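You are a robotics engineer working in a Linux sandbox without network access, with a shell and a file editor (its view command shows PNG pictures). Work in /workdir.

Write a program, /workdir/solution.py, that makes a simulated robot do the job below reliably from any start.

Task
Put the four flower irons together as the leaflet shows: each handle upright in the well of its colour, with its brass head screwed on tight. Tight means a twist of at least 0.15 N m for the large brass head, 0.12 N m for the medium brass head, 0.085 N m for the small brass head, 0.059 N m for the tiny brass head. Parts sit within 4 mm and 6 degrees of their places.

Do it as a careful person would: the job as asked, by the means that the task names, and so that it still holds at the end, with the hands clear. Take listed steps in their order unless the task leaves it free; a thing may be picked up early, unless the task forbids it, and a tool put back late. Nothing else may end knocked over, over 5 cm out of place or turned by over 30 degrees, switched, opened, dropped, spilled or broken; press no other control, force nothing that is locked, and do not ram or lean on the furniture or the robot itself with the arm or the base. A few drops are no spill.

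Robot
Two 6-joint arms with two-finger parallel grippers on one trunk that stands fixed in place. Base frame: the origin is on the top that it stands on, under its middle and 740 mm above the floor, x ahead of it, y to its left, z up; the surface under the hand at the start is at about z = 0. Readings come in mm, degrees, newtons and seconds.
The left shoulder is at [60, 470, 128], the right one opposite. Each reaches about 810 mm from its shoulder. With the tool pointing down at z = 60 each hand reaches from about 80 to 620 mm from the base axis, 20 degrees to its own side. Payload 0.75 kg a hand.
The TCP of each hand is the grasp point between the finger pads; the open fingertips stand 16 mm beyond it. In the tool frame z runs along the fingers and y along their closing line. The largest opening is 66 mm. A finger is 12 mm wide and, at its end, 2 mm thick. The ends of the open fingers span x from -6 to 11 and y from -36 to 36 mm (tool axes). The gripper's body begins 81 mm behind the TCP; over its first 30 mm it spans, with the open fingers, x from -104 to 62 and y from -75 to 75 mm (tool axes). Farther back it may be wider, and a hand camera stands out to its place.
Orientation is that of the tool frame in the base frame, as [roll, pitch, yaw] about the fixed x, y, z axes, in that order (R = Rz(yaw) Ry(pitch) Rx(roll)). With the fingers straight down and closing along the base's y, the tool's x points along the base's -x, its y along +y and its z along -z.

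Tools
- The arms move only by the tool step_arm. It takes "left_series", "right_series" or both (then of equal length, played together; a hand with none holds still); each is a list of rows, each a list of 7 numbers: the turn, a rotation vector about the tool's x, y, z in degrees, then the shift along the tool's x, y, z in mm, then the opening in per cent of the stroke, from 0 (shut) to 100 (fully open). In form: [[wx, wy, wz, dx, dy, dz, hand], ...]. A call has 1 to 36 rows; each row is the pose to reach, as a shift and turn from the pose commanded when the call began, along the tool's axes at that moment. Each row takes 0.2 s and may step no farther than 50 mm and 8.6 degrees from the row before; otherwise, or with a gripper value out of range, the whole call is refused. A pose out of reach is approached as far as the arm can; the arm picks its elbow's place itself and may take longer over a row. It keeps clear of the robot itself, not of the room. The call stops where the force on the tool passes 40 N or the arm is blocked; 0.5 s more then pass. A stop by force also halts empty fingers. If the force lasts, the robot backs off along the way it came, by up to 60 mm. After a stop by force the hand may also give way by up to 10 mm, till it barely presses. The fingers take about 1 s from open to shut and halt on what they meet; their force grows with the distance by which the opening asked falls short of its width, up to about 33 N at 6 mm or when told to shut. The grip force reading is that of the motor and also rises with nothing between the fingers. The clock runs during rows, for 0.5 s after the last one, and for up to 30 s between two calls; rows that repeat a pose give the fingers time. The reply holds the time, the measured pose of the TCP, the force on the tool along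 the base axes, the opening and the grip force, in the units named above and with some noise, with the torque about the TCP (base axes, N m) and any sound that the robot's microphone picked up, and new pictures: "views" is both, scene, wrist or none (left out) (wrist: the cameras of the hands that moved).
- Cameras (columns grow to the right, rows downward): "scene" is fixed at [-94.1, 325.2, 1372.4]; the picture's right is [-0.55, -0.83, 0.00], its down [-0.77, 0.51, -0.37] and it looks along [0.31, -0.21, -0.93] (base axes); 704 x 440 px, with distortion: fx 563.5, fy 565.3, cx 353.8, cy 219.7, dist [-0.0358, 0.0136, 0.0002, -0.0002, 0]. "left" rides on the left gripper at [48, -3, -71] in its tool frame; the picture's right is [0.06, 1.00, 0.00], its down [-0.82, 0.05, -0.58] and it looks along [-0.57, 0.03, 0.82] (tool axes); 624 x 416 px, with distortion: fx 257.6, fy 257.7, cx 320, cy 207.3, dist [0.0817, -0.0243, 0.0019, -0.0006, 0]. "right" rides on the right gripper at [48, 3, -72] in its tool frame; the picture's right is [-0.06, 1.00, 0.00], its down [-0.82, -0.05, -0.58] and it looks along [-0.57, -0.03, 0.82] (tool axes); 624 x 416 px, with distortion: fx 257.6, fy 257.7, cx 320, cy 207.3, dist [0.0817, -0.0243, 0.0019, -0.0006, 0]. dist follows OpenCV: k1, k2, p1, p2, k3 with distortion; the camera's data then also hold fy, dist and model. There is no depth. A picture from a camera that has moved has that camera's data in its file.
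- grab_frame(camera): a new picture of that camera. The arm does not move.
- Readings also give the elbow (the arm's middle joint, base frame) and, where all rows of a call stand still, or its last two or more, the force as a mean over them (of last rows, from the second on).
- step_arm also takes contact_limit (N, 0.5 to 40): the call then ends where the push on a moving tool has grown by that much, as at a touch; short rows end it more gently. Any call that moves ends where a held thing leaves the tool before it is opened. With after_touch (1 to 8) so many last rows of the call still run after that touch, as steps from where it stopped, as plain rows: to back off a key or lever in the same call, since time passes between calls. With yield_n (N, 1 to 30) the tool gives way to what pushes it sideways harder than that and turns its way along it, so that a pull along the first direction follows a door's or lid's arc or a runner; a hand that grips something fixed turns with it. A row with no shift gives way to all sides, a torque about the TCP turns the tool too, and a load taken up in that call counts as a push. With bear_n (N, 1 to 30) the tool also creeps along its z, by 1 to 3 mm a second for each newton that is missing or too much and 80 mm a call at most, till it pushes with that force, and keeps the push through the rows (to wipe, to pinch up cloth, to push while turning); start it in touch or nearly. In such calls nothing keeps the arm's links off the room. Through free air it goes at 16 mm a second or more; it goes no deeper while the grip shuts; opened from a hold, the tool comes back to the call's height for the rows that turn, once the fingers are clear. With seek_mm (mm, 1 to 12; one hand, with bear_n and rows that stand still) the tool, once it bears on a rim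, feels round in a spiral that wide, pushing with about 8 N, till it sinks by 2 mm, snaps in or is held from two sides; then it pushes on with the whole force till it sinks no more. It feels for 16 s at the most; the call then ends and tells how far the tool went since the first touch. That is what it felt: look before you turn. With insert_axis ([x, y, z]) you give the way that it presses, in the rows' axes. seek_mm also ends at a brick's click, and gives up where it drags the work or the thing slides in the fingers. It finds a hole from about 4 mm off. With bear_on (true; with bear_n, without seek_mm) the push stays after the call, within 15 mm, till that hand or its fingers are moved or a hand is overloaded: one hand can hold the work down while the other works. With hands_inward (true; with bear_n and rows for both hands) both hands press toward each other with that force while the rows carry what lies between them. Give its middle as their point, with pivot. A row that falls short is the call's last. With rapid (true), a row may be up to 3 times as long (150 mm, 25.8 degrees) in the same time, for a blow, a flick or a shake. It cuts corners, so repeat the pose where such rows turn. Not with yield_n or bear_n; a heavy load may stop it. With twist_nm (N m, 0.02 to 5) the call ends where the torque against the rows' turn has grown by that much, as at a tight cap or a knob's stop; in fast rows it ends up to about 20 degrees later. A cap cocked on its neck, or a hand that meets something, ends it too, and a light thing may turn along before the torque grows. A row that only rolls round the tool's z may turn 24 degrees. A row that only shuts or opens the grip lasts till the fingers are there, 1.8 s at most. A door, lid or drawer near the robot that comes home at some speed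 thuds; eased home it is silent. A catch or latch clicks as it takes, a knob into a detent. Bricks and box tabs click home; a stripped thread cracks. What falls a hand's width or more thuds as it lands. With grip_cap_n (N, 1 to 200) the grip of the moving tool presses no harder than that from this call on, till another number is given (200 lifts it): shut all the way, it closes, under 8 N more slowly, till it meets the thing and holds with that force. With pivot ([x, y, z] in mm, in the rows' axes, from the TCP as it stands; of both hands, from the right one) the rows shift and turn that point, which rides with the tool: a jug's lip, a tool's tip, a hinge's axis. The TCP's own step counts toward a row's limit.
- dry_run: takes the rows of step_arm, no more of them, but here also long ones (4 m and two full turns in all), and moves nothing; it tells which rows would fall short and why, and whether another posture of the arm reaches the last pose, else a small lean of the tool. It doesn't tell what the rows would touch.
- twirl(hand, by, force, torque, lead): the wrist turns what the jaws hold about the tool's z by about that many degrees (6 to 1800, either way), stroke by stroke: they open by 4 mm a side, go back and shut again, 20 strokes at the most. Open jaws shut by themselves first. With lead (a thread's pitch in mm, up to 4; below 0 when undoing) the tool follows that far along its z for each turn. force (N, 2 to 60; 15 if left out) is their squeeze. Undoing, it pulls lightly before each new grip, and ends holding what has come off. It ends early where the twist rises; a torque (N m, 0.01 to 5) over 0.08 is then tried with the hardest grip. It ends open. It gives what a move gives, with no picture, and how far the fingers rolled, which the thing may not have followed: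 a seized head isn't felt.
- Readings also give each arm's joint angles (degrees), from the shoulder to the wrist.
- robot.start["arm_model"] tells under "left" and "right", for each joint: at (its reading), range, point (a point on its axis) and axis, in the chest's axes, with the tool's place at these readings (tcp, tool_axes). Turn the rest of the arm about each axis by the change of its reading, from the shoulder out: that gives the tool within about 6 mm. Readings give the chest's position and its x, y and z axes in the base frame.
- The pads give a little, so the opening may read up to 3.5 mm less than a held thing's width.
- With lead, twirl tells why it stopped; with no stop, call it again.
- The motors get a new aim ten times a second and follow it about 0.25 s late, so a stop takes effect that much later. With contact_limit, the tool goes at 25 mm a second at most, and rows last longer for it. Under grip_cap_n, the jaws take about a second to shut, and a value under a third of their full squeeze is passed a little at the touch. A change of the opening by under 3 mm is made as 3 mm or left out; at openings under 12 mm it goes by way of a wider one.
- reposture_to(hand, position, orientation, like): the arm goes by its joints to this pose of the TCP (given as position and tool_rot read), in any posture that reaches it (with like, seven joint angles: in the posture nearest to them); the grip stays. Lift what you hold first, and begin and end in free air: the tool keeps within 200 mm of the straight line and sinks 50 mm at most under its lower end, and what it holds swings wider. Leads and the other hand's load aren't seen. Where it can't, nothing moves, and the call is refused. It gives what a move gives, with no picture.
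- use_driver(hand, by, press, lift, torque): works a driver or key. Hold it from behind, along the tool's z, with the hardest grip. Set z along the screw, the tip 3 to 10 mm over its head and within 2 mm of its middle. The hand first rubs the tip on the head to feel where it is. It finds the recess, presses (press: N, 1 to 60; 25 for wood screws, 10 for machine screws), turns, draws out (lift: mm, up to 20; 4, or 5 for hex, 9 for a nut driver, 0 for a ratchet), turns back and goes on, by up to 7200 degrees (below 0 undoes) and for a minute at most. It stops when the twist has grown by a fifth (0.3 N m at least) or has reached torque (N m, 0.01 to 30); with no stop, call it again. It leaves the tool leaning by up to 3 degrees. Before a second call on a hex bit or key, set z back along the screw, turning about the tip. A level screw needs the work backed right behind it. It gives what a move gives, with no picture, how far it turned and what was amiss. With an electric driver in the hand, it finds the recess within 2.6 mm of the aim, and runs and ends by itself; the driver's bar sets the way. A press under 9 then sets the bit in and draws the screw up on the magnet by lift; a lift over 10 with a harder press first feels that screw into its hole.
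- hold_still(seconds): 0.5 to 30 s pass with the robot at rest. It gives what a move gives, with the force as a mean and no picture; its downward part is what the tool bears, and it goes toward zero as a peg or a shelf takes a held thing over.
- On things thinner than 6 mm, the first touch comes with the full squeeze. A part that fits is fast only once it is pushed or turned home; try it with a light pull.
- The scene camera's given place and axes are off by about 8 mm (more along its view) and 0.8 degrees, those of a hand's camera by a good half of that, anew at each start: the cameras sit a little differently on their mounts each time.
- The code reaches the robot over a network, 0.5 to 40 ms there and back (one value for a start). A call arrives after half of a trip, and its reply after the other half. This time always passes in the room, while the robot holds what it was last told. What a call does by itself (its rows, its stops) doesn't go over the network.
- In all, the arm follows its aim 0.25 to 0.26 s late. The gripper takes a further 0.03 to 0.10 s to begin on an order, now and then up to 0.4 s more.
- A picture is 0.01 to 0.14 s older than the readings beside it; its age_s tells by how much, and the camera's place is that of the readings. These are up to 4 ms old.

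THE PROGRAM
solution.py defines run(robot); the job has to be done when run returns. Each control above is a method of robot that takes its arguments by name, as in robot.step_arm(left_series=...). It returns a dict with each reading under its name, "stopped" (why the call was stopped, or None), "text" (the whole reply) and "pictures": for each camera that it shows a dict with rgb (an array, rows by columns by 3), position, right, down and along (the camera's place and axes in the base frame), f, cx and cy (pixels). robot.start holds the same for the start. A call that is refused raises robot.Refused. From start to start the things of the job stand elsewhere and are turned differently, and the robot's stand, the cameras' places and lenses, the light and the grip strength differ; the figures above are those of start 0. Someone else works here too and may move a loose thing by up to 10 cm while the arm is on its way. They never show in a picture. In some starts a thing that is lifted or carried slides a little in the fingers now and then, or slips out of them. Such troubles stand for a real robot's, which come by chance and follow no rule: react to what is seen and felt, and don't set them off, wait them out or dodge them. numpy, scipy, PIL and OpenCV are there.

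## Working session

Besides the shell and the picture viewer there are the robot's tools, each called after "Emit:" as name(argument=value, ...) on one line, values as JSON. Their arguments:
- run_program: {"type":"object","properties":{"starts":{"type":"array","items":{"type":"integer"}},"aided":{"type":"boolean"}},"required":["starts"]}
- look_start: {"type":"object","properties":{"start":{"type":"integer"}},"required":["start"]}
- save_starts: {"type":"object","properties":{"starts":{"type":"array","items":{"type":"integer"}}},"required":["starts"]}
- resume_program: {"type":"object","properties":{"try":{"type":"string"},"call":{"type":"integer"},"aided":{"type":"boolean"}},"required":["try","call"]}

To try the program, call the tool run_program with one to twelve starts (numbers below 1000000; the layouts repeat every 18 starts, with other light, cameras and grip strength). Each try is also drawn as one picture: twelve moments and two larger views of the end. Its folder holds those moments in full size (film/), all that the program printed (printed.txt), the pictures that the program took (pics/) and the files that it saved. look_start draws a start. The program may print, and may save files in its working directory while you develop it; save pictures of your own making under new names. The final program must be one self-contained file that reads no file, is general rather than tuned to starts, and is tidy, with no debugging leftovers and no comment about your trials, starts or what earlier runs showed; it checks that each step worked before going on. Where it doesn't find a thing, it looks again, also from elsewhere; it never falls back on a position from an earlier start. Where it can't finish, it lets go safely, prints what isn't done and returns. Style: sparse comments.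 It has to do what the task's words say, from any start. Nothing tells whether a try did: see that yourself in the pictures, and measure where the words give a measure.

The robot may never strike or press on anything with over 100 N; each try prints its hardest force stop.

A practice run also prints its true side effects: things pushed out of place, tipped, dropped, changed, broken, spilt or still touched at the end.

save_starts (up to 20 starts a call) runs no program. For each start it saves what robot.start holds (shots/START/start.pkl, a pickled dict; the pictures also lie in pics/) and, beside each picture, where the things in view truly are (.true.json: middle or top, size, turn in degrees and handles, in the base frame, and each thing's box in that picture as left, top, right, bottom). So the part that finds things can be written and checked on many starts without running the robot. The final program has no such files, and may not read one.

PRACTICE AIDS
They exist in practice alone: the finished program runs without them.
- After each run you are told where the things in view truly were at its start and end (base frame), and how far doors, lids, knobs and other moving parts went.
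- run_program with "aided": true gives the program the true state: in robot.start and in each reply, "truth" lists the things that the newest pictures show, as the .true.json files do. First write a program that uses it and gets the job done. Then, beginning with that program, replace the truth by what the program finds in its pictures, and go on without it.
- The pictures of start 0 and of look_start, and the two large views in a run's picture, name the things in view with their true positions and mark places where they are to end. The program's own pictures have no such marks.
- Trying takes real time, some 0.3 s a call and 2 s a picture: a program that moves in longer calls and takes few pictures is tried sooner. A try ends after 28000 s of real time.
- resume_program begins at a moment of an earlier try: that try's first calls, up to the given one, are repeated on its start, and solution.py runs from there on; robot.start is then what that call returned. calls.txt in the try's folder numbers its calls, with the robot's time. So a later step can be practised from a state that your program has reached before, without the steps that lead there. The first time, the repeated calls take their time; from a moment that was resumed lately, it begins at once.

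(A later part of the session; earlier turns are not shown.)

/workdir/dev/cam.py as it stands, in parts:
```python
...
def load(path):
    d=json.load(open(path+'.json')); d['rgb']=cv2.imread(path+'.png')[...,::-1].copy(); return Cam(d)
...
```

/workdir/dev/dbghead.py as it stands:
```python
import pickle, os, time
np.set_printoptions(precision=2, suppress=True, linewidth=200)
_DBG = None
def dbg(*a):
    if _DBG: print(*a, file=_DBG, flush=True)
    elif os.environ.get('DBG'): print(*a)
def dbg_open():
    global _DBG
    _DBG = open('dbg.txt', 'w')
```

```bash
cd /workdir; grep -n '^#' runs/028_start19/dbg.txt | cut -c1-170 | grep -v 'tip\|checked\|stroke' | head -90; ls runs/028_start19 | head -40
```

```text
140:# boxed in? large head 7.300940814997951 5.442777016700635
141:# pick large head right cost 5.442777016700635 axis [-0.98 -0.    0.17] tool z [-0.15 -0.03 -0.99] 24.0
159:# lay down large head [ 231.21 -348.85   23.14]
179:# TROUBLE the right arm stopped: stopped in row 6 (right hand): the held thing left the tool; the commanded pose is now the measured one
181:# boxed in? small head 11.684178278947584 6.1670067699128595
182:# pick small head left cost 6.056936120962229 axis [-0.94 -0.   -0.34] tool z [-0.24 -0.41 -0.88] 21.0
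202:# lay down small head [ 167.23 -136.57   25.91]
211:# pick red handle left cost 1.2404113505358403 axis [-0.97 -0.   -0.26] tool z [-0.26 -0.01 -0.97] 42.8
229:# insert cost 1.3970955103256784 tool z [-0.74 -0.63 -0.24]
258:# confirm red handle (array([-0.41,  1.15, -1.  ]), np.float64(0.9436928842265827))
286:# pick large head right cost 2.290287262517304 axis [-0.77  0.    0.64] tool z [-0.01  0.48 -0.88] 60.0
312:# set cost 0.8424961804428637 tool z [-0.38  0.83 -0.41]
313:# steady red handle left cost 1.0943510870398154 tool z [-0.74 -0.62 -0.26]
347:#   gauge [-16.11  39.16   9.48] bore [333.16 114.88 148.19] clues 6 [ 0.58 -2.24  3.6  -0.32  3.26 -2.13] axis [-0.21  0.4  -0.89] TRUE [-15.19  35.61  16.55] tilts 
364:#   gauge [-4.2  -0.92  4.67] bore [342.49 104.91 148.19] clues 4 [ 2.33 -2.49  0.   -0.43] axis [ 0.06 -0.15 -0.99] TRUE [ 5.15 -9.31 10.9 ] tilts 7 0
380:#   gauge [-3.55 -0.79 11.65] bore [340.36 106.58 148.19] clues 4 [-0.53  0.42  0.    0.08] axis [-0.05  0.01 -1.  ] TRUE [ 4.72 -8.36 18.31] tilts 16 0
412:#   gauge [ 1.34 -2.77 13.46] bore [336.48 109.76 148.19] clues 4 [-0.97  0.8   0.    0.16] axis [-0.06  0.02 -1.  ] TRUE [ 7.24 -9.   19.34] tilts 14 0
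425:#   gauge [-2.18 -1.91 12.15] bore [336.87 109.41 148.19] clues 4 [ 0.1  -0.09  0.   -0.02] axis [-0.01 -0.03 -1.  ] TRUE [ 5.31 -7.59 17.28] tilts 12 0
451:# confirm large head None
452:# TROUBLE the large head is not in its place
485:# pick large head left cost 2.1271917971998997 axis [-0.98  0.    0.17] tool z [-0.06 -0.12 -0.99] 60.0
491:# TROUBLE the large head has moved
494:# pick large head left cost 5.2279080801648234 axis [-0.98  0.    0.17] tool z [-0.16 -0.41 -0.9 ] 51.0
521:# set cost 1.053600029074309 tool z [ 0.27 -0.74 -0.62]
522:# steady red handle right cost 1.3665945477269419 tool z [ 0.91  0.33 -0.26]
557:#   gauge [15.1  13.91 15.51] bore [324.07 140.97 140.98] clues 4 [-1.7   4.28  0.   -0.58] axis [ 0.09  0.39 -0.92] TRUE [ 2.53 24.   14.33] tilts 1 0
570:#   gauge [-3.54 -1.19 20.25] bore [338.3  119.33 140.98] clues 4 [ 3.56 -5.41  0.    0.81] axis [ 0.14 -0.3  -0.94] TRUE [-4.38 -3.59 20.96] tilts 23 0
588:#   gauge [-12.31  34.89  21.75] bore [333.33 121.06 140.95] clues 5 [-1.24  0.43 -0.01  0.13 -0.02] axis [-0.22  0.47 -0.85] TRUE [-11.62  21.    19.35] tilts 14 0
606:#   gauge [  1.67 -10.83   5.56] bore [332.82 120.61 141.  ] clues 5 [-0.13 -0.11  0.03  0.01  0.02] axis [-0.02 -0.15 -0.99] TRUE [  2.22 -20.27   8.8 ] tilts 31 0
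644:#   gauge [  7.7  -23.83  -7.03] bore [328.44 137.24 161.03] clues 6 [-1.09  4.16 10.01 -0.47  9.78 -6.14] axis [ 0.05 -0.1  -0.99] TRUE [  3.26 -13.    14.56] tilts 
662:#   gauge [ 6.81 -2.3  14.91] bore [330.97 127.66 159.17] clues 6 [ 0.63 -2.39 -0.93  0.21 -0.93  0.89] axis [ 0.1  -0.17 -0.98] TRUE [ 0.87  3.62 34.22] tilts 17 0
678:#   gauge [-18.22  10.37  13.04] bore [331.34 125.82 159.3 ] clues 5 [ 0.09 -0.46  0.07 -0.    0.1 ] axis [-0.19  0.1  -0.98] TRUE [-18.17  10.96  31.38] tilts 10 0
716:#   gauge [ 4.86 -8.69 10.96] bore [329.47 128.36 161.95] clues 6 [-0.47  0.63  1.33 -0.04  1.61 -1.05] axis [ 0.04 -0.09 -0.99] TRUE [ 1.94 -2.47 32.49] tilts 13 0
752:#   gauge [ 3.75 36.34 18.61] bore [330.37 126.35 162.12] clues 5 [ 0.22 -0.5   0.09 -0.    0.11] axis [ 0.07  0.43 -0.9 ] TRUE [-0.66 28.07 37.17] tilts 7 0
787:#   gauge [ 1.22 -4.36 13.65] bore [331.3  129.95 161.69] clues 5 [ 0.23  0.9  -0.22 -0.04 -0.19] axis [ 0.04 -0.02 -1.  ] TRUE [-3.06 -8.09 38.3 ] tilts 33 0
823:#   gauge [ 8.2  -2.73  9.96] bore [332.16 130.3  161.65] clues 5 [ 0.22  0.09 -0.02 -0.02 -0.01] axis [ 0.12 -0.02 -0.99] TRUE [ 0.92 -5.06 34.62] tilts 32 0
858:#   gauge [-12.02  18.63  15.58] bore [333.03 130.3  161.65] clues 5 [ 0.22 -0.   -0.   -0.02 -0.  ] axis [-0.13  0.23 -0.96] TRUE [-14.52   9.21  39.01] tilts 32 0
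891:#   gauge [-1.64 -8.   12.88] bore [331.99 132.37 161.3 ] clues 5 [-0.26  0.52 -0.17  0.02 -0.13] axis [-0.04 -0.08 -1.  ] TRUE [ -3.79 -11.13  40.46] tilts 43 0
927:#   gauge [ 1.86 -4.36 10.7 ] bore [331.36 131.71 161.39] clues 5 [-0.16 -0.17  0.04  0.02  0.03] axis [ 0.01 -0.07 -1.  ] TRUE [-1.54 -7.28 36.36] tilts 38 0
963:#   gauge [ 3.52 -3.41 12.58] bore [331.47 130.93 161.5 ] clues 5 [ 0.03 -0.19  0.06 -0.    0.04] axis [ 0.05 -0.07 -1.  ] TRUE [-1.46 -5.4  37.44] tilts 34 0
998:#   gauge [ 8.14 -2.28 12.  ] bore [331.59 130.26 161.59] clues 5 [ 0.03 -0.17  0.04 -0.    0.04] axis [ 0.12 -0.03 -0.99] TRUE [ 0.04 -4.46 35.65] tilts 30 0
1034:#   gauge [-11.78  18.42  15.64] bore [332.95 129.92 161.63] clues 5 [ 0.34 -0.09  0.02 -0.03  0.02] axis [-0.13  0.22 -0.97] TRUE [-14.21   9.78  38.86] tilts 30 0
1067:#   gauge [ 2.74 -3.11 11.7 ] bore [331.98 131.54 161.37] clues 5 [-0.24  0.41 -0.13  0.02 -0.1 ] axis [ 0.01 -0.02 -1.  ] TRUE [-0.73 -8.12 38.26] tilts 40 0
1099:#   gauge [ 6.24 -2.95 10.06] bore [331.82 131.83 161.32] clues 5 [-0.04  0.07 -0.02  0.   -0.02] axis [ 0.1  -0.04 -0.99] TRUE [-0.27 -4.17 34.53] tilts 35 0
1133:#   gauge [-13.06  19.93  13.9 ] bore [332.56 131.06 161.43] clues 5 [ 0.19 -0.19  0.06 -0.02  0.05] axis [-0.14  0.25 -0.96] TRUE [-14.68  11.19  36.27] tilts 31 0
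1166:#   gauge [-1.34 -1.36 12.77] bore [331.26 134.07 160.85] clues 5 [-0.33  0.75 -0.29  0.02 -0.19] axis [-0.06 -0.   -1.  ] TRUE [-1.92 -6.16 39.34] tilts 44 0
1195:#   gauge [ -6.97 -14.08  14.01] bore [330.03 134.14 160.8 ] clues 5 [-0.31  0.02 -0.03  0.03 -0.02] axis [-0.1  -0.17 -0.98] TRUE [ -5.66 -12.48  41.22] tilts 43 0
1227:#   gauge [  6.59 -28.38  36.66] bore [332.38 120.95 149.69] clues 6 [ 0.59 -3.3  -5.55  0.47 -3.99  2.55] axis [ 0.14 -0.54 -0.83] TRUE [  5.73 -25.55  44.67] tilts
1245:#   gauge [ 6.47 35.73 20.51] bore [331.87 122.16 149.6 ] clues 5 [-0.13  0.3  -0.04  0.   -0.07] axis [ 0.1   0.48 -0.87] TRUE [ 1.88 25.26 25.44] tilts 1 0
1266:# TROUBLE the large head does not go into its handle
1267:# lay down large head [450.47 382.74  29.69]
1281:# pick large head left cost 1.3204329414068479 axis [-0.98 -0.    0.17] tool z [-0.07 -0.02 -1.  ] 60.0
1286:# TROUBLE the large head has moved
1289:# pick large head left cost 0.9626505480647647 axis [-0.77 -0.    0.64] tool z [ 0.32 -0.31 -0.89] 60.0
1311:# set cost 1.2557167771324864 tool z [ 0.3  -0.75 -0.59]
1312:# steady red handle right cost 1.7604038295237305 tool z [ 0.95  0.17 -0.26]
1349:#   gauge [-4.66 11.87 13.49] bore [331.78 120.5  141.39] clues 5 [ 0.23 -0.84  0.2   0.01  0.19] axis [-0.05  0.1  -0.99] TRUE [-0.2  -4.06 14.55] tilts 27 0
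1380:#   gauge [-3.54 -7.88 11.02] bore [331.94 120.15 141.44] clues 5 [ 0.04 -0.09  0.03 -0.    0.02] axis [-0.04 -0.13 -0.99] TRUE [  2.08 -20.13  12.67] tilts 34 0
1416:#   gauge [  2.48 -22.06  -3.96] bore [326.72 133.54 158.14] clues 6 [-1.3   3.35  8.35  1.24  8.11 -5.31] axis [-0.02 -0.11 -0.99] TRUE [  3.91 -18.34  11.56] tilts
1434:#   gauge [-3.5  -8.23 12.93] bore [328.9  127.55 159.28] clues 6 [ 0.54 -1.5   0.57  0.04  0.56 -0.12] axis [-0.01 -0.2  -0.98] TRUE [ 0.37 -4.62 27.21] tilts 22 0
1452:#   gauge [-2.84 -0.86 -0.88] bore [322.94 133.97 172.03] clues 6 [-1.49  1.6   6.38  2.1   8.41 -5.89] axis [-0.1   0.08 -0.99] TRUE [-1.76  6.67 27.62] tilts 15 0
1470:#   gauge [-20.08  35.4   21.15] bore [324.78 129.85 172.47] clues 5 [ 0.46 -1.03  0.22  0.03  0.23] axis [-0.2   0.4  -0.89] TRUE [-11.78  27.61  47.45] tilts 22 0
1506:#   gauge [-10.17  -3.01  14.99] bore [323.4  134.99 171.69] clues 5 [-0.34  1.29 -0.39 -0.05 -0.29] axis [-0.14  0.02 -0.99] TRUE [-1.02 -5.23 49.76] tilts 47 0
1522:#   gauge [  8.05 -24.12  24.06] bore [325.2  131.17 165.91] clues 6 [ 0.45 -0.95 -2.89 -0.3  -1.97  1.19] axis [ 0.14 -0.36 -0.92] TRUE [ 13.63 -18.57  54.01] tilts
1540:#   gauge [ 15.78 -35.83  23.47] bore [325.24 128.2  166.17] clues 5 [ 0.01 -0.74  0.13  0.05  0.12] axis [ 0.21 -0.5  -0.84] TRUE [ 16.45 -20.3   45.05] tilts 34 0
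1571:#   gauge [-4.53 15.55 19.18] bore [324.67 126.23 160.58] clues 6 [-0.14 -0.49 -2.79 -9.6  -6.79 12.77] axis [-0.07  0.16 -0.98] TRUE [-2.55 24.   36.04] tilts 23 0
1587:#   gauge [ 1.67 16.29  3.86] bore [317.3  132.15 175.08] clues 6 [ -1.84   1.48   7.25   6.73  10.37 -10.7 ] axis [-0.07  0.29 -0.95] TRUE [-1.38 22.17 34.48] tilts
1602:#   gauge [ -4.65 -10.75  37.46] bore [334.12 117.4  156.16] clues 6 [ 4.2  -3.69 -9.46 -2.63 -9.35  6.86] axis [ 0.16 -0.35 -0.92] TRUE [ 3.83 -8.87 47.94] tilts 26
1621:#   gauge [ 4.14 13.82  8.91] bore [323.34 129.09 163.33] clues 6 [ -2.69   2.92   3.58   9.92   8.43 -13.83] axis [-0.07  0.33 -0.94] TRUE [ 3.57 16.93 27.06] tilts
1639:#   gauge [-12.03  35.45  18.75] bore [327.1  126.84 163.73] clues 5 [ 0.94 -0.56  0.2  -0.03  0.22] axis [-0.09  0.41 -0.91] TRUE [-6.26 24.95 34.72] tilts 19 0
1672:#   gauge [-6.26 -5.26 12.47] bore [327.71 130.05 163.36] clues 5 [ 0.15  0.8  -0.18 -0.05 -0.15] axis [-0.1  -0.05 -0.99] TRUE [ 1.91 -9.54 35.58] tilts 39 0
1706:#   gauge [-0.18  2.39 12.46] bore [326.6  129.57 163.34] clues 5 [-0.28 -0.12 -0.01  0.03 -0.01] axis [-0.02  0.02 -1.  ] TRUE [ 8.16 -3.09 36.27] tilts 40 0
1739:#   gauge [ -6.55 -16.45   4.19] bore [321.62 137.36 171.68] clues 6 [-1.24  1.95  4.17  0.54  3.19 -2.1 ] axis [-0.15 -0.13 -0.98] TRUE [-0.08 -9.53 36.21] tilts 41
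1755:#   gauge [ 1.31  2.42 10.61] bore [320.96 133.01 172.12] clues 5 [-0.17 -1.09  0.22  0.08  0.17] axis [ 0.01 -0.03 -1.  ] TRUE [ 6.64  5.44 43.28] tilts 42 0
1791:#   gauge [ 0.1   1.11 11.75] bore [321.1  131.39 172.31] clues 5 [ 0.03 -0.4   0.09  0.03  0.07] axis [ 0.01 -0.02 -1.  ] TRUE [ 5.4   2.97 44.26] tilts 40 0
1824:#   gauge [-6.92 -3.51 11.34] bore [321.65 130.83 172.41] clues 5 [ 0.14 -0.14  0.05  0.    0.04] axis [-0.07 -0.03 -1.  ] TRUE [ 1.48 -0.64 44.4 ] tilts 39 0
1859:#   gauge [ 8.59  6.99 16.69] bore [314.61 124.87 172.34] clues 5 [-1.76 -1.49 -0.04  0.23 -0.03] axis [ 0.02  0.02 -1.  ] TRUE [ 8.9   2.96 49.27] tilts 43 0
1877:#   gauge [-8.22 -1.43 12.12] bore [318.98 129.63 172.45] clues 5 [ 1.09  1.19  0.06 -0.16  0.04] axis [-0.03  0.05 -1.  ] TRUE [-3.27 -2.45 44.33] tilts 42 0
1893:#   gauge [-3.83  8.3  12.62] bore [319.53 131.06 172.37] clues 5 [ 0.14  0.36 -0.04 -0.04 -0.03] axis [-0.04  0.11 -0.99] TRUE [ 3.12  6.25 45.57] tilts 44 0
1925:#   gauge [ 13.75 -23.56  16.21] bore [319.25 132.94 172.1 ] clues 5 [-0.07  0.47 -0.13 -0.03 -0.09] axis [ 0.18 -0.28 -0.94] TRUE [ 14.64 -14.89  49.08] tilts 49 0
1946:# TROUBLE the large head does not go into its handle
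1947:# lay down large head [449.12 329.8   27.26]
1960:# pick large head left cost 1.5559280059422094 axis [-1.   -0.   -0.09] tool z [-0.2   0.19 -0.96] 60.0
1965:# TROUBLE the large head has moved
1968:# pick large head left cost 0.8635313876610857 axis [-0.77 -0.    0.64] tool z [ 0.25 -0.37 -0.9 ] 60.0
2003:# TROUBLE the left arm stopped: stopped in row 6 (left hand): the held thing left the tool; the commanded pose is now the measured one
2030:# pick large head left cost 9.818694035166065 axis [-0.74  0.52  0.42] tool z [-0.27 -0.48 -0.83] 51.0
2048:# lay down large head [ 149.41 -161.24   30.22]
2059:# pick large head right cost 2.0523222523632185 axis [-0.98 -0.    0.17] tool z [-0.43 -0.05 -0.9 ] 60.0
2066:# TROUBLE the large head is not where it was
calls.txt
ck_over_1022.pkl
ck_over_135.pkl
ck_over_208.pkl
ck_over_479.pkl
ck_over_861.pkl
ck_step_1003.pkl
ck_step_1041.pkl
ck_step_111.pkl
ck_step_1128.pkl
ck_step_1130.pkl
ck_step_1142.pkl
ck_step_1146.pkl
ck_step_115.pkl
ck_step_1150.pkl
ck_step_1154.pkl
ck_step_1158.pkl
ck_step_1162.pkl
ck_step_1166.pkl
ck_step_1170.pkl
ck_step_1174.pkl
ck_step_1178.pkl
ck_step_1182.pkl
ck_step_1186.pkl
ck_step_1190.pkl
ck_step_1194.pkl
ck_step_1205.pkl
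ck_step_1217.pkl
ck_step_1221.pkl
ck_step_1228.pkl
ck_step_1238.pkl
ck_step_1240.pkl
ck_step_1242.pkl
ck_step_175.pkl
ck_step_183.pkl
ck_step_188.pkl
ck_step_456.pkl
ck_step_460.pkl
ck_step_666.pkl
ck_step_670.pkl
```

```bash
cd /workdir; grep -n '^#' runs/028_start24/dbg.txt | cut -c1-170 | grep -v 'tip\|checked\|stroke' | head -120; cat runs/028_start24/printed.txt | tail -30
```

```text
140:# boxed in? small head None 2.7024975865128855
141:# pick small head left cost 2.7024975865128855 axis [-0.94 -0.3   0.17] tool z [-0.02  0.02 -1.  ] 44.0
159:# lay down small head [148.3  220.6   19.61]
180:# TROUBLE the left arm stopped: stopped in row 5 (left hand): the held thing left the tool; the commanded pose is now the measured one
185:# pick red handle left cost 1.2253510867760762 axis [-0.97 -0.   -0.26] tool z [-0.25  0.06 -0.97] 42.8
203:# insert cost 1.3968001622097606 tool z [-0.63 -0.74 -0.23]
226:# confirm red handle (array([-1.36,  1.15, -1.05]), np.float64(0.7897187436424874))
228:# pick large head right cost 0.9117522467799433 axis [-0.98 -0.    0.17] tool z [ 0.01  0.06 -1.  ] 60.0
247:# set cost 1.0939786544776282 tool z [-0.49  0.85 -0.17]
248:# steady red handle left cost 1.0957090758253445 tool z [-0.74 -0.62 -0.26]
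276:#   gauge [ 0.96 -2.13  9.48] bore [271.87 169.96 140.22] clues 6 [-0.4   0.24 -0.36  0.01 -0.34  0.25] axis [-0.   -0.01 -1.  ] TRUE [ 0.98 -1.32  7.25] tilts 1 0
310:# TROUBLE the right arm stopped: it fell short
311:# lay down large head [ 396.93 -273.21   25.86]
331:# TROUBLE the right arm stopped: stopped in row 6 (right hand): the force on the tool passed its limit at 40 N (the readings are from after the stop); the commanded p
332:# lay down large head [ 353.56 -275.02   25.86]
352:# TROUBLE the right arm stopped: stopped in row 5 (right hand): the held thing left the tool; the commanded pose is now the measured one
453:# pick large head left cost 3.88146566957529 axis [-0.94 -0.   -0.34] tool z [-0.75  0.03 -0.66] 60.0
460:# TROUBLE the large head is not where it was
526:# pick large head left cost 2.612225229125858 axis [-0.98  0.    0.17] tool z [ 0.02  0.16 -0.99] 60.0
532:# TROUBLE the large head is not where it was
605:# pick large head left cost 2.518522843458544 axis [-0.91  0.    0.42] tool z [-0.08 -0.31 -0.95] 60.0
623:# set cost 1.0131738461660993 tool z [ 0.88  0.25 -0.41]
624:# steady red handle right cost 2.377580159580983 tool z [-0.33  0.91 -0.26]
651:#   gauge [-3.04 -4.36 16.68] bore [277.14 170.94 138.82] clues 6 [ 0.91  0.48 -1.06  0.04 -1.42  0.98] axis [ 0.01 -0.01 -1.  ] TRUE [-2.58 -3.55 14.25] tilts 1 1
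674:# confirm large head (array([ 2.27,  3.13, -0.6 ]), np.float64(1.1447247151839792))
676:# tighten large head left cost 1.2005591177598152 tool z [-0.  0. -1.]
677:# steady red handle right cost 2.3223684181257735 tool z [ 0.74  0.62 -0.26]
823:# lean red handle [ 0.72 -0.87  0.  ]
826:# pick green handle left cost 1.1718481813875614 axis [-0.97 -0.   -0.26] tool z [-0.25  0.06 -0.97] 42.8
845:# insert cost 1.5961195007483409 tool z [ 0.97  0.   -0.24]
872:# confirm green handle (array([-0.28,  0.8 , -1.3 ]), np.float64(0.7830550527410145))
874:# pick medium head left cost 1.5928879760936714 axis [-1.   -0.   -0.09] tool z [ 0.05 -0.03 -1.  ] 50.0
902:# set cost 1.7310746018293859 tool z [0.98 0.18 0.09]
903:# steady green handle right cost 1.8757316930442243 tool z [-0.48  0.84 -0.26]
943:# TROUBLE the left arm stopped: it fell short
944:# lay down medium head [146.62 164.93  17.65]
959:# pick medium head left cost 0.9033305709795565 axis [-0.98 -0.    0.17] tool z [-0.07 -0.01 -1.  ] 50.0
986:# set cost 1.7288618706305163 tool z [ 0.83  0.47 -0.3 ]
987:# steady green handle right cost 2.0343304405648786 tool z [-0.48  0.84 -0.26]
1016:# TROUBLE the left arm stopped: it fell short
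1017:# lay down medium head [143.91 161.23  17.34]
1038:# TROUBLE the left arm stopped: stopped in row 6 (left hand): the held thing left the tool; the commanded pose is now the measured one
1066:# pick medium head left cost 1.2441345755382125 axis [-1.   -0.   -0.09] tool z [ 0.14  0.57 -0.81] 50.0
1073:# TROUBLE the medium head is not where it was
1096:# pick medium head left cost 1.4743498871134713 axis [-0.98 -0.    0.17] tool z [-0.06 -0.   -1.  ] 50.0
1102:# TROUBLE the medium head is not where it was
1125:# pick medium head right cost 2.6248669254975603 axis [-1.    0.   -0.09] tool z [-0.18  0.09 -0.98] 41.0
1137:# TROUBLE the medium head is not where it was
1162:# pick medium head left cost 1.0182686109587826 axis [-0.98 -0.    0.17] tool z [ 0.03  0.01 -1.  ] 50.0
1169:# TROUBLE the medium head is not where it was
1192:# pick medium head left cost 5.980550570218198 axis [-0.91 -0.    0.42] tool z [-0.26 -0.86 -0.43] 50.0
1199:# TROUBLE the medium head is not where it was
1204:# pick blue handle left cost 0.6562106543148024 axis [-0.97  0.   -0.26] tool z [-0.25  0.06 -0.97] 42.8
1222:# insert cost 2.317885328503619 tool z [ 0.91 -0.34 -0.24]
1251:# confirm blue handle (array([ 0.06, -0.65, -1.22]), np.float64(0.916366212705259))
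1253:# pick small head left cost 8.69768705802912 axis [-1.   -0.   -0.09] tool z [ 0.31  0.14 -0.94] 35.0
1272:# set cost 1.4898904537733484 tool z [ 0.96 -0.24  0.11]
1273:# steady blue handle right cost 1.9766831113173655 tool z [ 0.    0.93 -0.37]
1303:#   gauge [ 0.01  0.96 12.49] bore [274.93  36.95 139.47] clues 6 [ 0.04 -0.42 -0.65  0.09 -0.43  0.25] axis [-0.   -0.01 -1.  ] TRUE [-1.17  0.75 11.25] tilts 1 0
1324:# confirm small head (array([ 2.99, -2.25, -1.37]), np.float64(2.382925692391384))
1326:# tighten small head left cost 0.8682279960591532 tool z [-0.  0. -1.]
1327:# steady blue handle right cost 1.6114294508786657 tool z [ 0.84  0.48 -0.26]
1458:# lean blue handle [-0.53 -0.85 -0.  ]
1461:# pick yellow handle left cost 0.6464616992561548 axis [-0.87 -0.   -0.5 ] tool z [-0.47  0.11 -0.88] 42.8
1468:# TROUBLE the yellow handle is not where it was
1487:# pick yellow handle left cost 0.8760135162997662 axis [-0.87 -0.   -0.5 ] tool z [-0.11 -0.1  -0.99] 42.8
1493:# TROUBLE the yellow handle has moved
1496:# pick yellow handle left cost 1.1962358850623689 axis [-0.87  0.   -0.5 ] tool z [ 0.26  0.14 -0.96] 42.8
1512:# TROUBLE the fingers missed the yellow handle
1532:# pick yellow handle left cost 4.644629969635014 axis [-0.99  0.   -0.12] tool z [ 0.24 -0.18 -0.95] 33.8
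1554:# insert cost 5.906398911222646 tool z [ 0.82 -0.56 -0.13]
1582:# confirm yellow handle (array([ 1.79,  3.11, -1.14]), np.float64(0.6053559030372438))
1584:# pick tiny head left cost 1.0971461216567506 axis [-0.91 -0.    0.42] tool z [ 0.36  0.09 -0.93] 38.0
1591:# TROUBLE the tiny head is not where it was
1607:# pick tiny head left cost 10.690599180277937 axis [-0.89 -0.29 -0.34] tool z [-0.31  0.28 -0.91] 29.0
1613:# TROUBLE the tiny head is not where it was
1615:# TROUBLE a pose is out of reach
1633:# pick tiny head right cost 11.743414877078639 axis [-0.98 -0.    0.17] tool z [ 0.84  0.43 -0.33] 29.0
1640:# TROUBLE the tiny head is not where it was
1660:# pick tiny head left cost 4.764490385113673 axis [-1.   -0.   -0.09] tool z [-0.39 -0.31 -0.87] 38.0
1667:# TROUBLE the tiny head is not where it was
1673:# lean red handle [ 0.22 -0.19 -0.  ]
1676:# pick medium head right cost 2.1311414183874158 axis [-0.94  0.   -0.34] tool z [ 0.45  0.2  -0.87] 50.0
1695:# lay down medium head [ 204.39 -217.24   20.93]
1717:# TROUBLE the right arm stopped: stopped in row 5 (right hand): the force on the tool passed its limit at 41 N (the readings are from after the stop); the commanded 
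1718:# lay down medium head [ 204.39 -217.24   20.93]
1739:# TROUBLE the right arm stopped: stopped in row 4 (right hand): the force on the tool passed its limit at 40 N (the readings are from after the stop); the commanded 
1740:# lay down medium head [ 154.39 -217.24   20.93]
1762:# TROUBLE the right arm stopped: stopped in row 3 (right hand): the force on the tool passed its limit at 51 N (the readings are from after the stop); the commanded 
1763:# lay down medium head [ 204.39 -217.24   20.93]
1784:# TROUBLE the right arm stopped: stopped in row 4 (right hand): the force on the tool passed its limit at 42 N (the readings are from after the stop); the commanded 
1785:# lay down medium head [ 204.39 -217.24   20.93]
1807:# TROUBLE the right arm stopped: stopped in row 2 (right hand): the force on the tool passed its limit at 52 N (the readings are from after the stop); the commanded 
1808:# lay down medium head [ 149.81 -269.82   20.93]
1834:# TROUBLE the right arm stopped: stopped in row 3 (right hand): the force on the tool passed its limit at 40 N (the readings are from after the stop); the commanded 
1835:# lay down medium head [ 204.39 -217.24   20.93]
1856:# TROUBLE the right arm stopped: stopped in row 4 (right hand): the force on the tool passed its limit at 41 N (the readings are from after the stop); the commanded 
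1857:# lay down medium head [ 197.24 -215.61   20.93]
1878:# TROUBLE the right arm stopped: stopped in row 4 (right hand): the force on the tool passed its limit at 41 N (the readings are from after the stop); the commanded 
1879:# lay down medium head [ 152.42 -270.42   20.93]
1901:# TROUBLE the right arm stopped: stopped in row 2 (right hand): the force on the tool passed its limit at 49 N (the readings are from after the stop); the commanded 
Trouble: the large head is not where it was
Trouble: the left arm stopped: it fell short
Trouble: the left arm stopped: it fell short
Trouble: the left arm stopped: stopped in row 6 (left hand): the held thing left the tool; the commanded pose is now the measured one
Trouble: the medium head is not where it was
Trouble: the medium head is not where it was
Trouble: the medium head is not where it was
Trouble: the medium head is not where it was
Trouble: the medium head is not where it was
Trouble: the yellow handle is not where it was
Trouble: the yellow handle has moved
Trouble: the fingers missed the yellow handle
Trouble: the tiny head is not where it was
Trouble: the tiny head is not where it was
Trouble: a pose is out of reach
Trouble: the tiny head is not where it was
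Trouble: the tiny head is not where it was
Trouble: the right arm stopped: stopped in row 5 (right hand): the force on the tool passed its limit at 41 N (the readings are from after the stop); the commanded pose is now the measured one
Trouble: the right arm stopped: stopped in row 4 (right hand): the force on the tool passed its limit at 40 N (the readings are from after the stop); the commanded pose is now the measured one
Trouble: the right arm stopped: stopped in row 3 (right hand): the force on the tool passed its limit at 51 N (the readings are from after the stop); the commanded pose is now the measured one
Trouble: the right arm stopped: stopped in row 4 (right hand): the force on the tool passed its limit at 42 N (the readings are from after the stop); the commanded pose is now the measured one
Trouble: the right arm stopped: stopped in row 2 (right hand): the force on the tool passed its limit at 52 N (the readings are from after the stop); the commanded pose is now the measured one
Trouble: the right arm stopped: stopped in row 3 (right hand): the force on the tool passed its limit at 40 N (the readings are from after the stop); the commanded pose is now the measured one
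Trouble: the right arm stopped: stopped in row 4 (right hand): the force on the tool passed its limit at 41 N (the readings are from after the stop); the commanded pose is now the measured one
Trouble: the right arm stopped: stopped in row 4 (right hand): the force on the tool passed its limit at 41 N (the readings are from after the stop); the commanded pose is now the measured one
Trouble: the right arm stopped: stopped in row 2 (right hand): the force on the tool passed its limit at 49 N (the readings are from after the stop); the commanded pose is now the measured one
The large head is on the red handle, tightened with 0.32 N m.
Not done: the medium head is not on the green handle.
The small head is on the blue handle, tightened with 0.18 N m.
Not done: the tiny head is not on the yellow handle.
```

```bash
cd /workdir; sed -n '141,181p' runs/028_start19/dbg.txt | grep -v refit | cut -c1-260; echo ......; sed -n '1968,2004p' runs/028_start19/dbg.txt | grep -v refit| cut -c1-220
```

```text
# pick large head right cost 5.442777016700635 axis [-0.98 -0.    0.17] tool z [-0.15 -0.03 -0.99] 24.0
   right 3 rows at [ 202.85 -400.6   298.73] lag [-1.91 -2.53 -1.17] F [-1.2  0.  -1.5] w 23.7 0.0 t 156.0  {'grip_cap_n': 200}
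   right 13 rows at [ 437.54 -257.73   88.58] lag [-2.23 -2.75  0.64] F [-5.4 -2.7 -1.4] w 23.7 0.0 t 159.1  
   [call 64 picture {'camera': 'right'}]
   right 5 rows at [ 435.17 -265.47   49.55] lag [0.75 3.79 4.8 ] F [-0.6 -0.1  1.3] w 23.7 0.1 t 160.7  
     settle [1.94 2.05 2.62]
   [call 66 picture {'camera': 'right'}]
   right 3 rows at [ 430.33 -268.04   21.85] lag [3.4  0.2  4.32] F [ 0.5 -0.6  1.4] w 23.7 0.0 t 161.8  
     settle [ 0.8  -1.27  0.19]
   right 3 rows at [ 430.13 -267.73   21.45] lag [3.2  0.5  3.92] F [ 1.5 -0.3  5.3] w 10.1 33.4 t 163.2  {'grip_cap_n': 200}
   right 7 rows at [ 427.53 -268.66   78.64] lag [ -3.07  -1.34 -13.1 ] F [ 0.3 -0.3 -6.9] w 10.1 32.9 t 165.1  
   [call 70 picture {'camera': 'right'}]
    hold [36.43  0.27  3.45] [-0.98  0.    0.18] slant 79.5763100422707 w 10.1 True
# lay down large head [ 231.21 -348.85   23.14]
   right 26 rows at [ 394.18 -280.42  149.84] lag [162.55  68.62  54.05] F [-0.5  0.5 -0.9] w 0.0 26.1 t 167.7 stopped in row 6 (right hand): the held thing left the tool; the commanded pose is now the measured one 
t: 167.7
left_position: [201.8, 395.0, 300.2]
left_tool_rot: [-177.2, -0.7, -177.5]
left_wrist_force: [0.1, -0.1, -0.2]
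left_ft_torque: [-0.02, -0.01, -0.03]
left_width: 66.0
left_grasp_force: 0.0
left_joint angles: [24.3, -35.8, 0.0, 107.7, 3.0, 107.5, 27.7]
left_elbow: [-56.2, 521.8, 405.9]
right_position: [395.4, -282.4, 147.4]
right_tool_rot: [175.0, -3.4, -128.7]
right_wrist_force: [-0.5, 0.5, -0.9]
right_ft_torque: [-0.03, -0.07, 0.02]
right_width: 0.0
right_grasp_force: 26.1
right_joint angles: [27.6, 9.8, 0.0, 93.2, 3.2, 82.1, -24.2]
right_elbow: [156.9, -419.0, 414.1]
right joints all
# TROUBLE the right arm stopped: stopped in row 6 (right hand): the held thing left the tool; the commanded pose is now the measured one
   right 8 rows at [ 197.29 -405.1   306.75] lag [ 0.84 -0.18  2.02] F [1.7 2.1 2.7] w 0.0 25.6 t 169.9  
# boxed in? small head 11.684178278947584 6.1670067699128595
......
# pick large head left cost 0.8635313876610857 axis [-0.77 -0.    0.64] tool z [ 0.25 -0.37 -0.9 ] 60.0
   left 3 rows at [200.48 402.2  300.32] lag [3.52 1.3  0.19] F [2.2 0.2 3.1] w 60.0 0.1 t 884.6  {'grip_cap_n': 200}
   left 11 rows at [430.05 353.1   88.77] lag [ 2.99 -2.73  6.14] F [ 0.8 -0.6  1.9] w 60.0 0.1 t 887.3  
   [call 673 picture {'camera': 'left'}]
   left 5 rows at [441.24 344.47  46.11] lag [3.09 1.1  5.5 ] F [0.5 0.7 2.3] w 60.0 0.1 t 888.9  
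     settle [-1.71  2.06  0.07]
   [call 675 picture {'camera': 'left'}]
   left 3 rows at [447.54 332.85  20.94] lag [-0.92  1.53 -0.21] F [-4.1  0.4  2.3] w 60.0 0.0 t 890.0  
     settle [-1.87  0.49 -3.02]
   left 1 rows at [447.26 331.6   21.73] lag [-2.55 -0.19 -6.35] F [-1.9  0.2 -1. ] w 60.0 0.1 t 890.8  
     settle [-2.16 -0.76 -2.23]
   left 1 rows at [447.78 332.13  21.73] lag [-2.87 -2.05 -6.35] F [-0.6 -0.3 -2.5] w 60.0 0.1 t 891.5  
     settle [-1.64 -0.23 -2.23]
   left 3 rows at [448.8  332.73  22.11] lag [-1.87 -1.45 -5.95] F [ 2.9 -0.2  0.2] w 36.8 32.8 t 893.0  {'grip_cap_n': 200}
   left 6 rows at [446.23 332.95  80.45] lag [ -3.45  -1.08 -10.81] F [ 0.3  0.  -0.3] w 0.0 23.0 t 895.2 stopped in row 6 (left hand): the held thing left the tool; the commanded pose is now the measured one 
t: 895.2
left_position: [449.4, 332.7, 84.4]
left_tool_rot: [-176.6, 29.0, 131.5]
left_wrist_force: [0.3, 0.0, -0.3]
left_ft_torque: [0.04, -0.06, 0.02]
left_width: 0.0
left_grasp_force: 23.0
left_joint angles: [9.7, 5.3, 0.0, 117.5, 32.4, 40.6, -61.6]
left_elbow: [145.9, 455.0, 421.0]
right_position: [194.7, -401.3, 302.4]
right_tool_rot: [178.4, 1.7, 176.6]
right_wrist_force: [-0.3, 1.1, 0.6]
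right_ft_torque: [-0.04, -0.02, -0.05]
right_width: 43.9
right_grasp_force: 0.1
right_joint angles: [26.2, -38.3, 0.0, 108.5, 0.6, 107.5, 29.8]
right_elbow: [-65.1, -532.0, 400.0]
left joints allow a tu
# TROUBLE the left arm stopped: stopped in row 6 (left hand): the held thing left the tool; the commanded pose is now the measured one
   left 10 rows at [197.72 395.41 293.05] lag [-0.09 -0.82 -5.87] F [ 0.2  1.2 -2.9] w 0.0 22.9 t 897.7  
```

```bash
cd /workdir; sed -n '141,181p;311,353p;1017,1039p' runs/028_start24/dbg.txt | grep -v 'refit\|^left\|^right\|^t:\|^chest' | cut -c1-200
```

```text
# pick small head left cost 2.7024975865128855 axis [-0.94 -0.3   0.17] tool z [-0.02  0.02 -1.  ] 44.0
   left 3 rows at [201.59 402.91 300.49] lag [-1.58  1.43 -0.53] F [-0.7 -1.1 -1.1] w 44.0 0.1 t 154.9  {'grip_cap_n': 200}
   left 30 rows at [399.05  96.18  86.42] lag [ 1.47  1.14 -0.59] F [-2.6  3.8  0.2] w 44.0 0.1 t 161.5  
   [call 64 picture {'camera': 'left'}]
   left 5 rows at [397.68 103.14  46.71] lag [ 0.72 -3.75  5.23] F [ 0.8 -1.7  1. ] w 44.0 0.0 t 163.1  
     settle [0.12 0.14 4.15]
   [call 66 picture {'camera': 'left'}]
   left 3 rows at [396.78 104.23  17.93] lag [ 1.08 -3.38  5.53] F [ 0.6 -0.8  1. ] w 44.0 0.1 t 164.3  
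     settle [0.15 0.84 0.98]
   left 3 rows at [396.74 105.17  16.44] lag [ 1.08 -2.48  4.03] F [-2.3  1.9  1.5] w 20.4 33.1 t 165.9  {'grip_cap_n': 200}
   left 7 rows at [394.5  107.63  73.71] lag [ -2.14   1.82 -14.58] F [ 0.4  0.4 -3.7] w 20.4 33.0 t 167.8  
   [call 70 picture {'camera': 'left'}]
    hold [2.92 0.57 7.23] [-0.93 -0.25  0.28] slant 73.34821196203255 w 20.4 True
# lay down small head [148.3  220.6   19.61]
   left 16 rows at [151.01 221.15  95.61] lag [4.62 0.64 4.52] F [ 0.8 -1.4  1.7] w 20.4 32.1 t 172.0  
   left 5 rows at [147.38 221.57  30.4 ] lag [ 4.78 -1.76  4.63] F [ 1.7 -0.7  2.4] w 0.0 16.6 t 173.6 stopped in row 5 (left hand): the held thing left the tool; the commanded pose is now the measure
# TROUBLE the left arm stopped: stopped in row 5 (left hand): the held thing left the tool; the commanded pose is now the measured one
   left 3 rows at [147.78 222.    30.3 ] lag [ 0.4  0.4 -0.1] F [-0.2  0.6 -0.2] w 18.0 0.1 t 175.0  {'grip_cap_n': 200}
# lay down large head [ 396.93 -273.21   25.86]
   right 36 rows at [268.55 154.42 215.46] lag [-112.34  303.18   92.34] F [-1.2  0.1 -2.5] w 37.0 33.3 t 267.9 stopped in row 6 (right hand): the force on the tool passed its limit at 40 N (the readi
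# TROUBLE the right arm stopped: stopped in row 6 (right hand): the force on the tool passed its limit at 40 N (the readings are from after the stop); the commanded pose is now the measured one
# lay down large head [ 353.56 -275.02   25.86]
   right 22 rows at [287.46  99.57 207.38] lag [-54.37 370.92 102.59] F [-0.2 -1.4 -0.4] w 0.0 24.8 t 270.2 stopped in row 5 (right hand): the held thing left the tool; the commanded pose is now the m
# TROUBLE the right arm stopped: stopped in row 5 (right hand): the held thing left the tool; the commanded pose is now the measured one
   left 3 rows at [276.62 170.57 110.56] lag [-0.1  0.2 -0.1] F [ 0.  -0.1 -1.6] w 44.4 0.1 t 271.5  {'grip_cap_n': 200}
# lay down medium head [143.91 161.23  17.34]
   left 22 rows at [148.54 147.08 113.4 ] lag [5.3  0.15 8.67] F [-1.  -0.2  1.3] w 26.1 33.7 t 777.6  
   left 6 rows at [146.25 158.26  44.87] lag [ 7.84 -5.06 20.41] F [-1.1  0.8 -0.3] w 0.0 25.7 t 779.8 stopped in row 6 (left hand): the held thing left the tool; the commanded pose is now the measure
# TROUBLE the left arm stopped: stopped in row 6 (left hand): the held thing left the tool; the commanded pose is now the measured one
   left 3 rows at [146.46 157.76  44.94] lag [ 0.2 -0.5  0.1] F [-0.2 -0.6  1.3] w 18.0 0.1 t 781.3  {'grip_cap_n': 200}
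```

```bash
cd /workdir; export OMP_NUM_THREADS=1; cat > /tmp/t1.py <<'E'
exec(open('/workdir/dev/lib.py').read())
with open('runs/028_start24/rec.pkl','rb') as f:
    while True:
        n,name,kw,r=pickle.load(f)
        if n in (64,70) and name=='grab_frame':
            for t in r['truth']: print(n,t)
        if n>70: break
E
python3 /tmp/t1.py | cut -c1-330; du -sh runs; df -h /workdir | tail -1; cat dev/tfind.py
```

```text
64 {'name': 'red iron handle', 'centre': [289.0, 367.0, 22.0], 'size': [28.0, 28.0, 132.0], 'yaw': -103.0, 'tilt': 90, 'foot_top_z': [4.0, 39.0]}
64 {'name': 'green iron handle', 'centre': [316.0, 484.0, 22.0], 'size': [28.0, 28.0, 132.0], 'yaw': -103.0, 'tilt': 90, 'foot_top_z': [4.0, 39.0]}
64 {'name': 'blue iron handle', 'centre': [276.0, 308.0, 22.0], 'size': [28.0, 28.0, 132.0], 'yaw': -103.0, 'tilt': 90, 'foot_top_z': [4.0, 39.0]}
64 {'name': 'yellow iron handle', 'centre': [303.0, 425.0, 22.0], 'size': [28.0, 28.0, 132.0], 'yaw': -103.0, 'tilt': 90, 'foot_top_z': [4.0, 39.0]}
64 {'name': 'large brass head', 'centre': [331.0, -358.0, 13.0], 'size': [38.0, 38.0, 96.0], 'yaw': -114.0, 'tilt': 79, 'foot_top_z': [-15.0, 41.0]}
64 {'name': 'medium brass head', 'centre': [479.0, -160.0, 10.0], 'size': [28.0, 28.0, 86.0], 'yaw': -156.0, 'tilt': 81, 'foot_top_z': [-11.0, 30.0]}
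64 {'name': 'small brass head', 'centre': [386.0, 120.0, 8.0], 'size': [22.0, 22.0, 80.0], 'yaw': -119.0, 'tilt': 83, 'foot_top_z': [-12.0, 27.0]}
64 {'name': 'tiny brass head', 'centre': [223.0, -275.0, 45.0], 'size': [16.0, 16.0, 74.0], 'yaw': -80.0, 'tilt': 0, 'foot_top_z': [8.0, 82.0]}
64 {'name': 'leaflet', 'centre': [551.0, 141.0, 133.0], 'size': [420.0, 193.0, 265.0], 'yaw': -98.0, 'tilt': 0, 'foot_top_z': [0.0, 265.0]}
64 {'name': 'drilled block', 'centre': [217.0, -245.0, 21.0], 'size': [240.0, 70.0, 42.0], 'yaw': -80.0, 'tilt': 0, 'foot_top_z': [0.0, 42.0]}
64 {'name': 'handle rest', 'centre': [296.0, 396.0, 7.0], 'size': [250.0, 120.0, 13.0], 'yaw': -103.0, 'tilt': 0, 'foot_top_z': [0.0, 14.0]}
70 {'name': 'red iron handle', 'centre': [289.0, 367.0, 22.0], 'size': [28.0, 28.0, 132.0], 'yaw': -103.0, 'tilt': 90, 'foot_top_z': [4.0, 39.0]}
70 {'name': 'green iron handle', 'centre': [316.0, 484.0, 22.0], 'size': [28.0, 28.0, 132.0], 'yaw': -103.0, 'tilt': 90, 'foot_top_z': [4.0, 39.0]}
70 {'name': 'blue iron handle', 'centre': [276.0, 308.0, 22.0], 'size': [28.0, 28.0, 132.0], 'yaw': -103.0, 'tilt': 90, 'foot_top_z': [4.0, 39.0]}
70 {'name': 'yellow iron handle', 'centre': [303.0, 425.0, 22.0], 'size': [28.0, 28.0, 132.0], 'yaw': -103.0, 'tilt': 90, 'foot_top_z': [4.0, 39.0]}
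70 {'name': 'large brass head', 'centre': [331.0, -358.0, 13.0], 'size': [38.0, 38.0, 96.0], 'yaw': -114.0, 'tilt': 79, 'foot_top_z': [-15.0, 41.0]}
70 {'name': 'medium brass head', 'centre': [479.0, -160.0, 10.0], 'size': [28.0, 28.0, 86.0], 'yaw': -156.0, 'tilt': 81, 'foot_top_z': [-11.0, 30.0]}
70 {'name': 'small brass head', 'centre': [384.0, 124.0, 65.0], 'size': [22.0, 22.0, 80.0], 'yaw': -121.0, 'tilt': 84, 'foot_top_z': [46.0, 84.0]}
70 {'name': 'tiny brass head', 'centre': [223.0, -275.0, 45.0], 'size': [16.0, 16.0, 74.0], 'yaw': -80.0, 'tilt': 0, 'foot_top_z': [8.0, 82.0]}
70 {'name': 'leaflet', 'centre': [551.0, 141.0, 133.0], 'size': [420.0, 193.0, 265.0], 'yaw': -98.0, 'tilt': 0, 'foot_top_z': [0.0, 265.0]}
70 {'name': 'handle rest', 'centre': [296.0, 396.0, 7.0], 'size': [250.0, 120.0, 13.0], 'yaw': -103.0, 'tilt': 0, 'foot_top_z': [0.0, 14.0]}
70 {'name': 'drilled block', 'centre': [217.0, -245.0, 21.0], 'size': [240.0, 70.0, 42.0], 'yaw': -80.0, 'tilt': 0, 'foot_top_z': [0.0, 42.0]}
2.6G	runs
/dev/vda        252G  4.1G   78G   5% /
exec(open('/workdir/dev/lib.py').read())
import sys
for r in map(int,sys.argv[1:]):
    arms,V,D=dataset(SURVEYS[r]); st=D['stand']; truth=D['truth']; t0=time.time()
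    off=np.median([apply(D['parts'][c],[0,0,66])-truth[c+' iron handle']['centre'] for c in('red','green','blue','yellow')],0)*[1,1,0]
    leaf=find_leaflet(V); t=truth['leaflet']; line='%2d'%r
    line+=' leaf '+('None' if leaf is None else '%s %.0f'%(np.round(apply(inv(leaf),np.array(t['centre'])+off)[:2]-[96,0]).astype(int),azimuth(leaf[:,0])-t['yaw']-90))
    block=find_block(V,st); t=truth['drilled block']
    line+=' block '+('None' if block is None else '%s %.0f'%(np.round(block[:2,3]-t['centre'][:2]-off[:2]).astype(int),(azimuth(block[:,0])-t['yaw'])%180-90))
    boxes=[upright_box(st,STAND_SIZE)]+([] if block is None else [upright_box(block,BLOCK_SIZE)])
    for v in V: v.boxes=boxes
    taken=np.zeros((0,3)); t1=time.time()
    def allowed(C):
        ok=np.ones(len(C),bool)
        for T,size in boxes: ok&=(abs(apply(inv(T),C))>size/2).any(1)
        L=apply(inv(leaf),C); return ok&~((L[:,0]>L[:,2]*.45-8)&(abs(L[:,1])<215))
    PP=[(c,Handle(c)) for c in('red','green','blue','yellow')]+list(HEADS.items()); F=find_parts(V,[p for _,p in PP],allowed)
    for name,part in PP:
        T=F.get(part)
        if T is None: line+=' %s None'%name[0]; continue
        taken=np.r_[taken,apply(T,np.arange(0,part.length,10)[:,None]*Z)]
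        t=truth[name+(' brass head' if name in HEADS else ' iron handle')]; c=apply(T,[0,0,29 if name in HEADS else 66]); e=c-t['centre']-off
        tilt=angle(T[:3,2],-Z); yaw=(azimuth(T[:,2])-t['yaw']-(0 if name in HEADS else 90)+180)%360-180
        line+=' %s %.0f/%.0f/%.0f'%(name[0],norm(e),tilt-t['tilt'],yaw if t['tilt']>30 else 0)
    print(line,'t %.1f %.1f'%(t1-t0,time.time()-t1),flush=True)
```

```bash
cd /workdir; ls runs/028_start24 | grep -v ck_; ls runs/028_start24/film; sed -n '1676,1718p' runs/028_start24/dbg.txt | grep -v '^left\|^right\|^t:\|^chest' | cut -c1-200
```

```text
calls.txt
dbg.txt
film
film.png
pics
printed.txt
rec.pkl
solution.py
00_0s.png
01_50s.png
02_98s.png
03_163s.png
04_234s.png
05_334s.png
06_418s.png
07_586s.png
08_820s.png
09_1012s.png
10_1180s.png
11_1379s.png
# pick medium head right cost 2.1311414183874158 axis [-0.94  0.   -0.34] tool z [ 0.45  0.2  -0.87] 50.0
   left 13 rows at [196.11 400.75 303.78] lag [-2.06 -1.33  0.3 ] F [ 0.9 -1.6  3.9] w 38.0 0.0 t 1311.8  
   right 3 rows at [ 197.73 -406.75  302.56] lag [-1.53 -3.71 -2.57] F [0.5 1.2 0.3] w 50.0 0.0 t 1312.9  {'grip_cap_n': 200}
   right 30 rows at [ 449.43 -148.82   71.72] lag [-1.23 -3.5   1.37] F [-3.8 -2.6  0.2] w 50.0 0.0 t 1319.5  
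   [call 709 picture {'camera': 'right'}]
      refit medium head 10 shift [ 0.26  0.97 -1.56] axis [ 0.35  0.23 -2.39] 71 0.91
   right 5 rows at [ 476.99 -153.93   38.68] lag [-6.69  0.62  0.66] F [-4.1 -4.   0.3] w 50.0 0.1 t 1321.1  
     settle [-3.48  0.56 -0.16]
   [call 711 picture {'camera': 'right'}]
      refit medium head 10 shift [-0.02  0.   -1.67] axis [ 0.09  0.41 -1.52] 67 0.86
   right 3 rows at [ 492.22 -149.72   17.65] lag [-6.14  1.06  0.95] F [-4.7 -3.   1.1] w 50.0 0.0 t 1322.3  
     settle [-0.12 -0.38  0.26]
   right 3 rows at [ 493.95 -149.63   17.28] lag [-4.44  1.16  0.55] F [-3.5 -3.   0.8] w 26.7 32.9 t 1323.9  {'grip_cap_n': 200}
   right 7 rows at [ 492.81 -150.44   74.68] lag [ -6.53  -0.36 -16.7 ] F [ 0.3  0.1 -4.6] w 26.7 32.5 t 1325.8  
   [call 715 picture {'camera': 'right'}]
      refit medium head 10 shift [ 0.56 -0.19  1.52] axis [ 0.73 -0.14 -1.91] 75 0.96
      refit medium head 10 shift [ 0.55 -0.19  1.53] axis [ 0.73 -0.14 -1.92] 75 0.96
      refit medium head 10 shift [ 0.65 -0.15  1.31] axis [-0.83 -0.46  2.47] 70 0.9
    hold [ 1.46 -0.19  7.74] [-0.93  0.   -0.37] slant 111.84894546377349 w 26.7 True
# lay down medium head [ 204.39 -217.24   20.93]
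   right 36 rows at [ 232.88 -208.38   94.11] lag [ 3.41  1.28 -3.05] F [ 3.7  3.2 -3.1] w 26.7 33.1 t 1334.1  
   right 5 rows at [ 210.57 -216.45   95.86] lag [ 2.61  1.1  -2.75] F [ 3.3  3.8 -1.9] w 26.7 33.4 t 1335.6  
   right 5 rows at [ 206.11 -216.13   57.21] lag [ 4.94  2.97 23.78] F [0.9 1.2 5. ] w 26.2 33.1 t 1337.5 stopped in row 5 (right hand): the force on the tool passed its limit at 41 N (the readings ar
# TROUBLE the right arm stopped: stopped in row 5 (right hand): the force on the tool passed its limit at 41 N (the readings are from after the stop); the commanded pose is now the measured one
# lay down medium head [ 204.39 -217.24   20.93]
```

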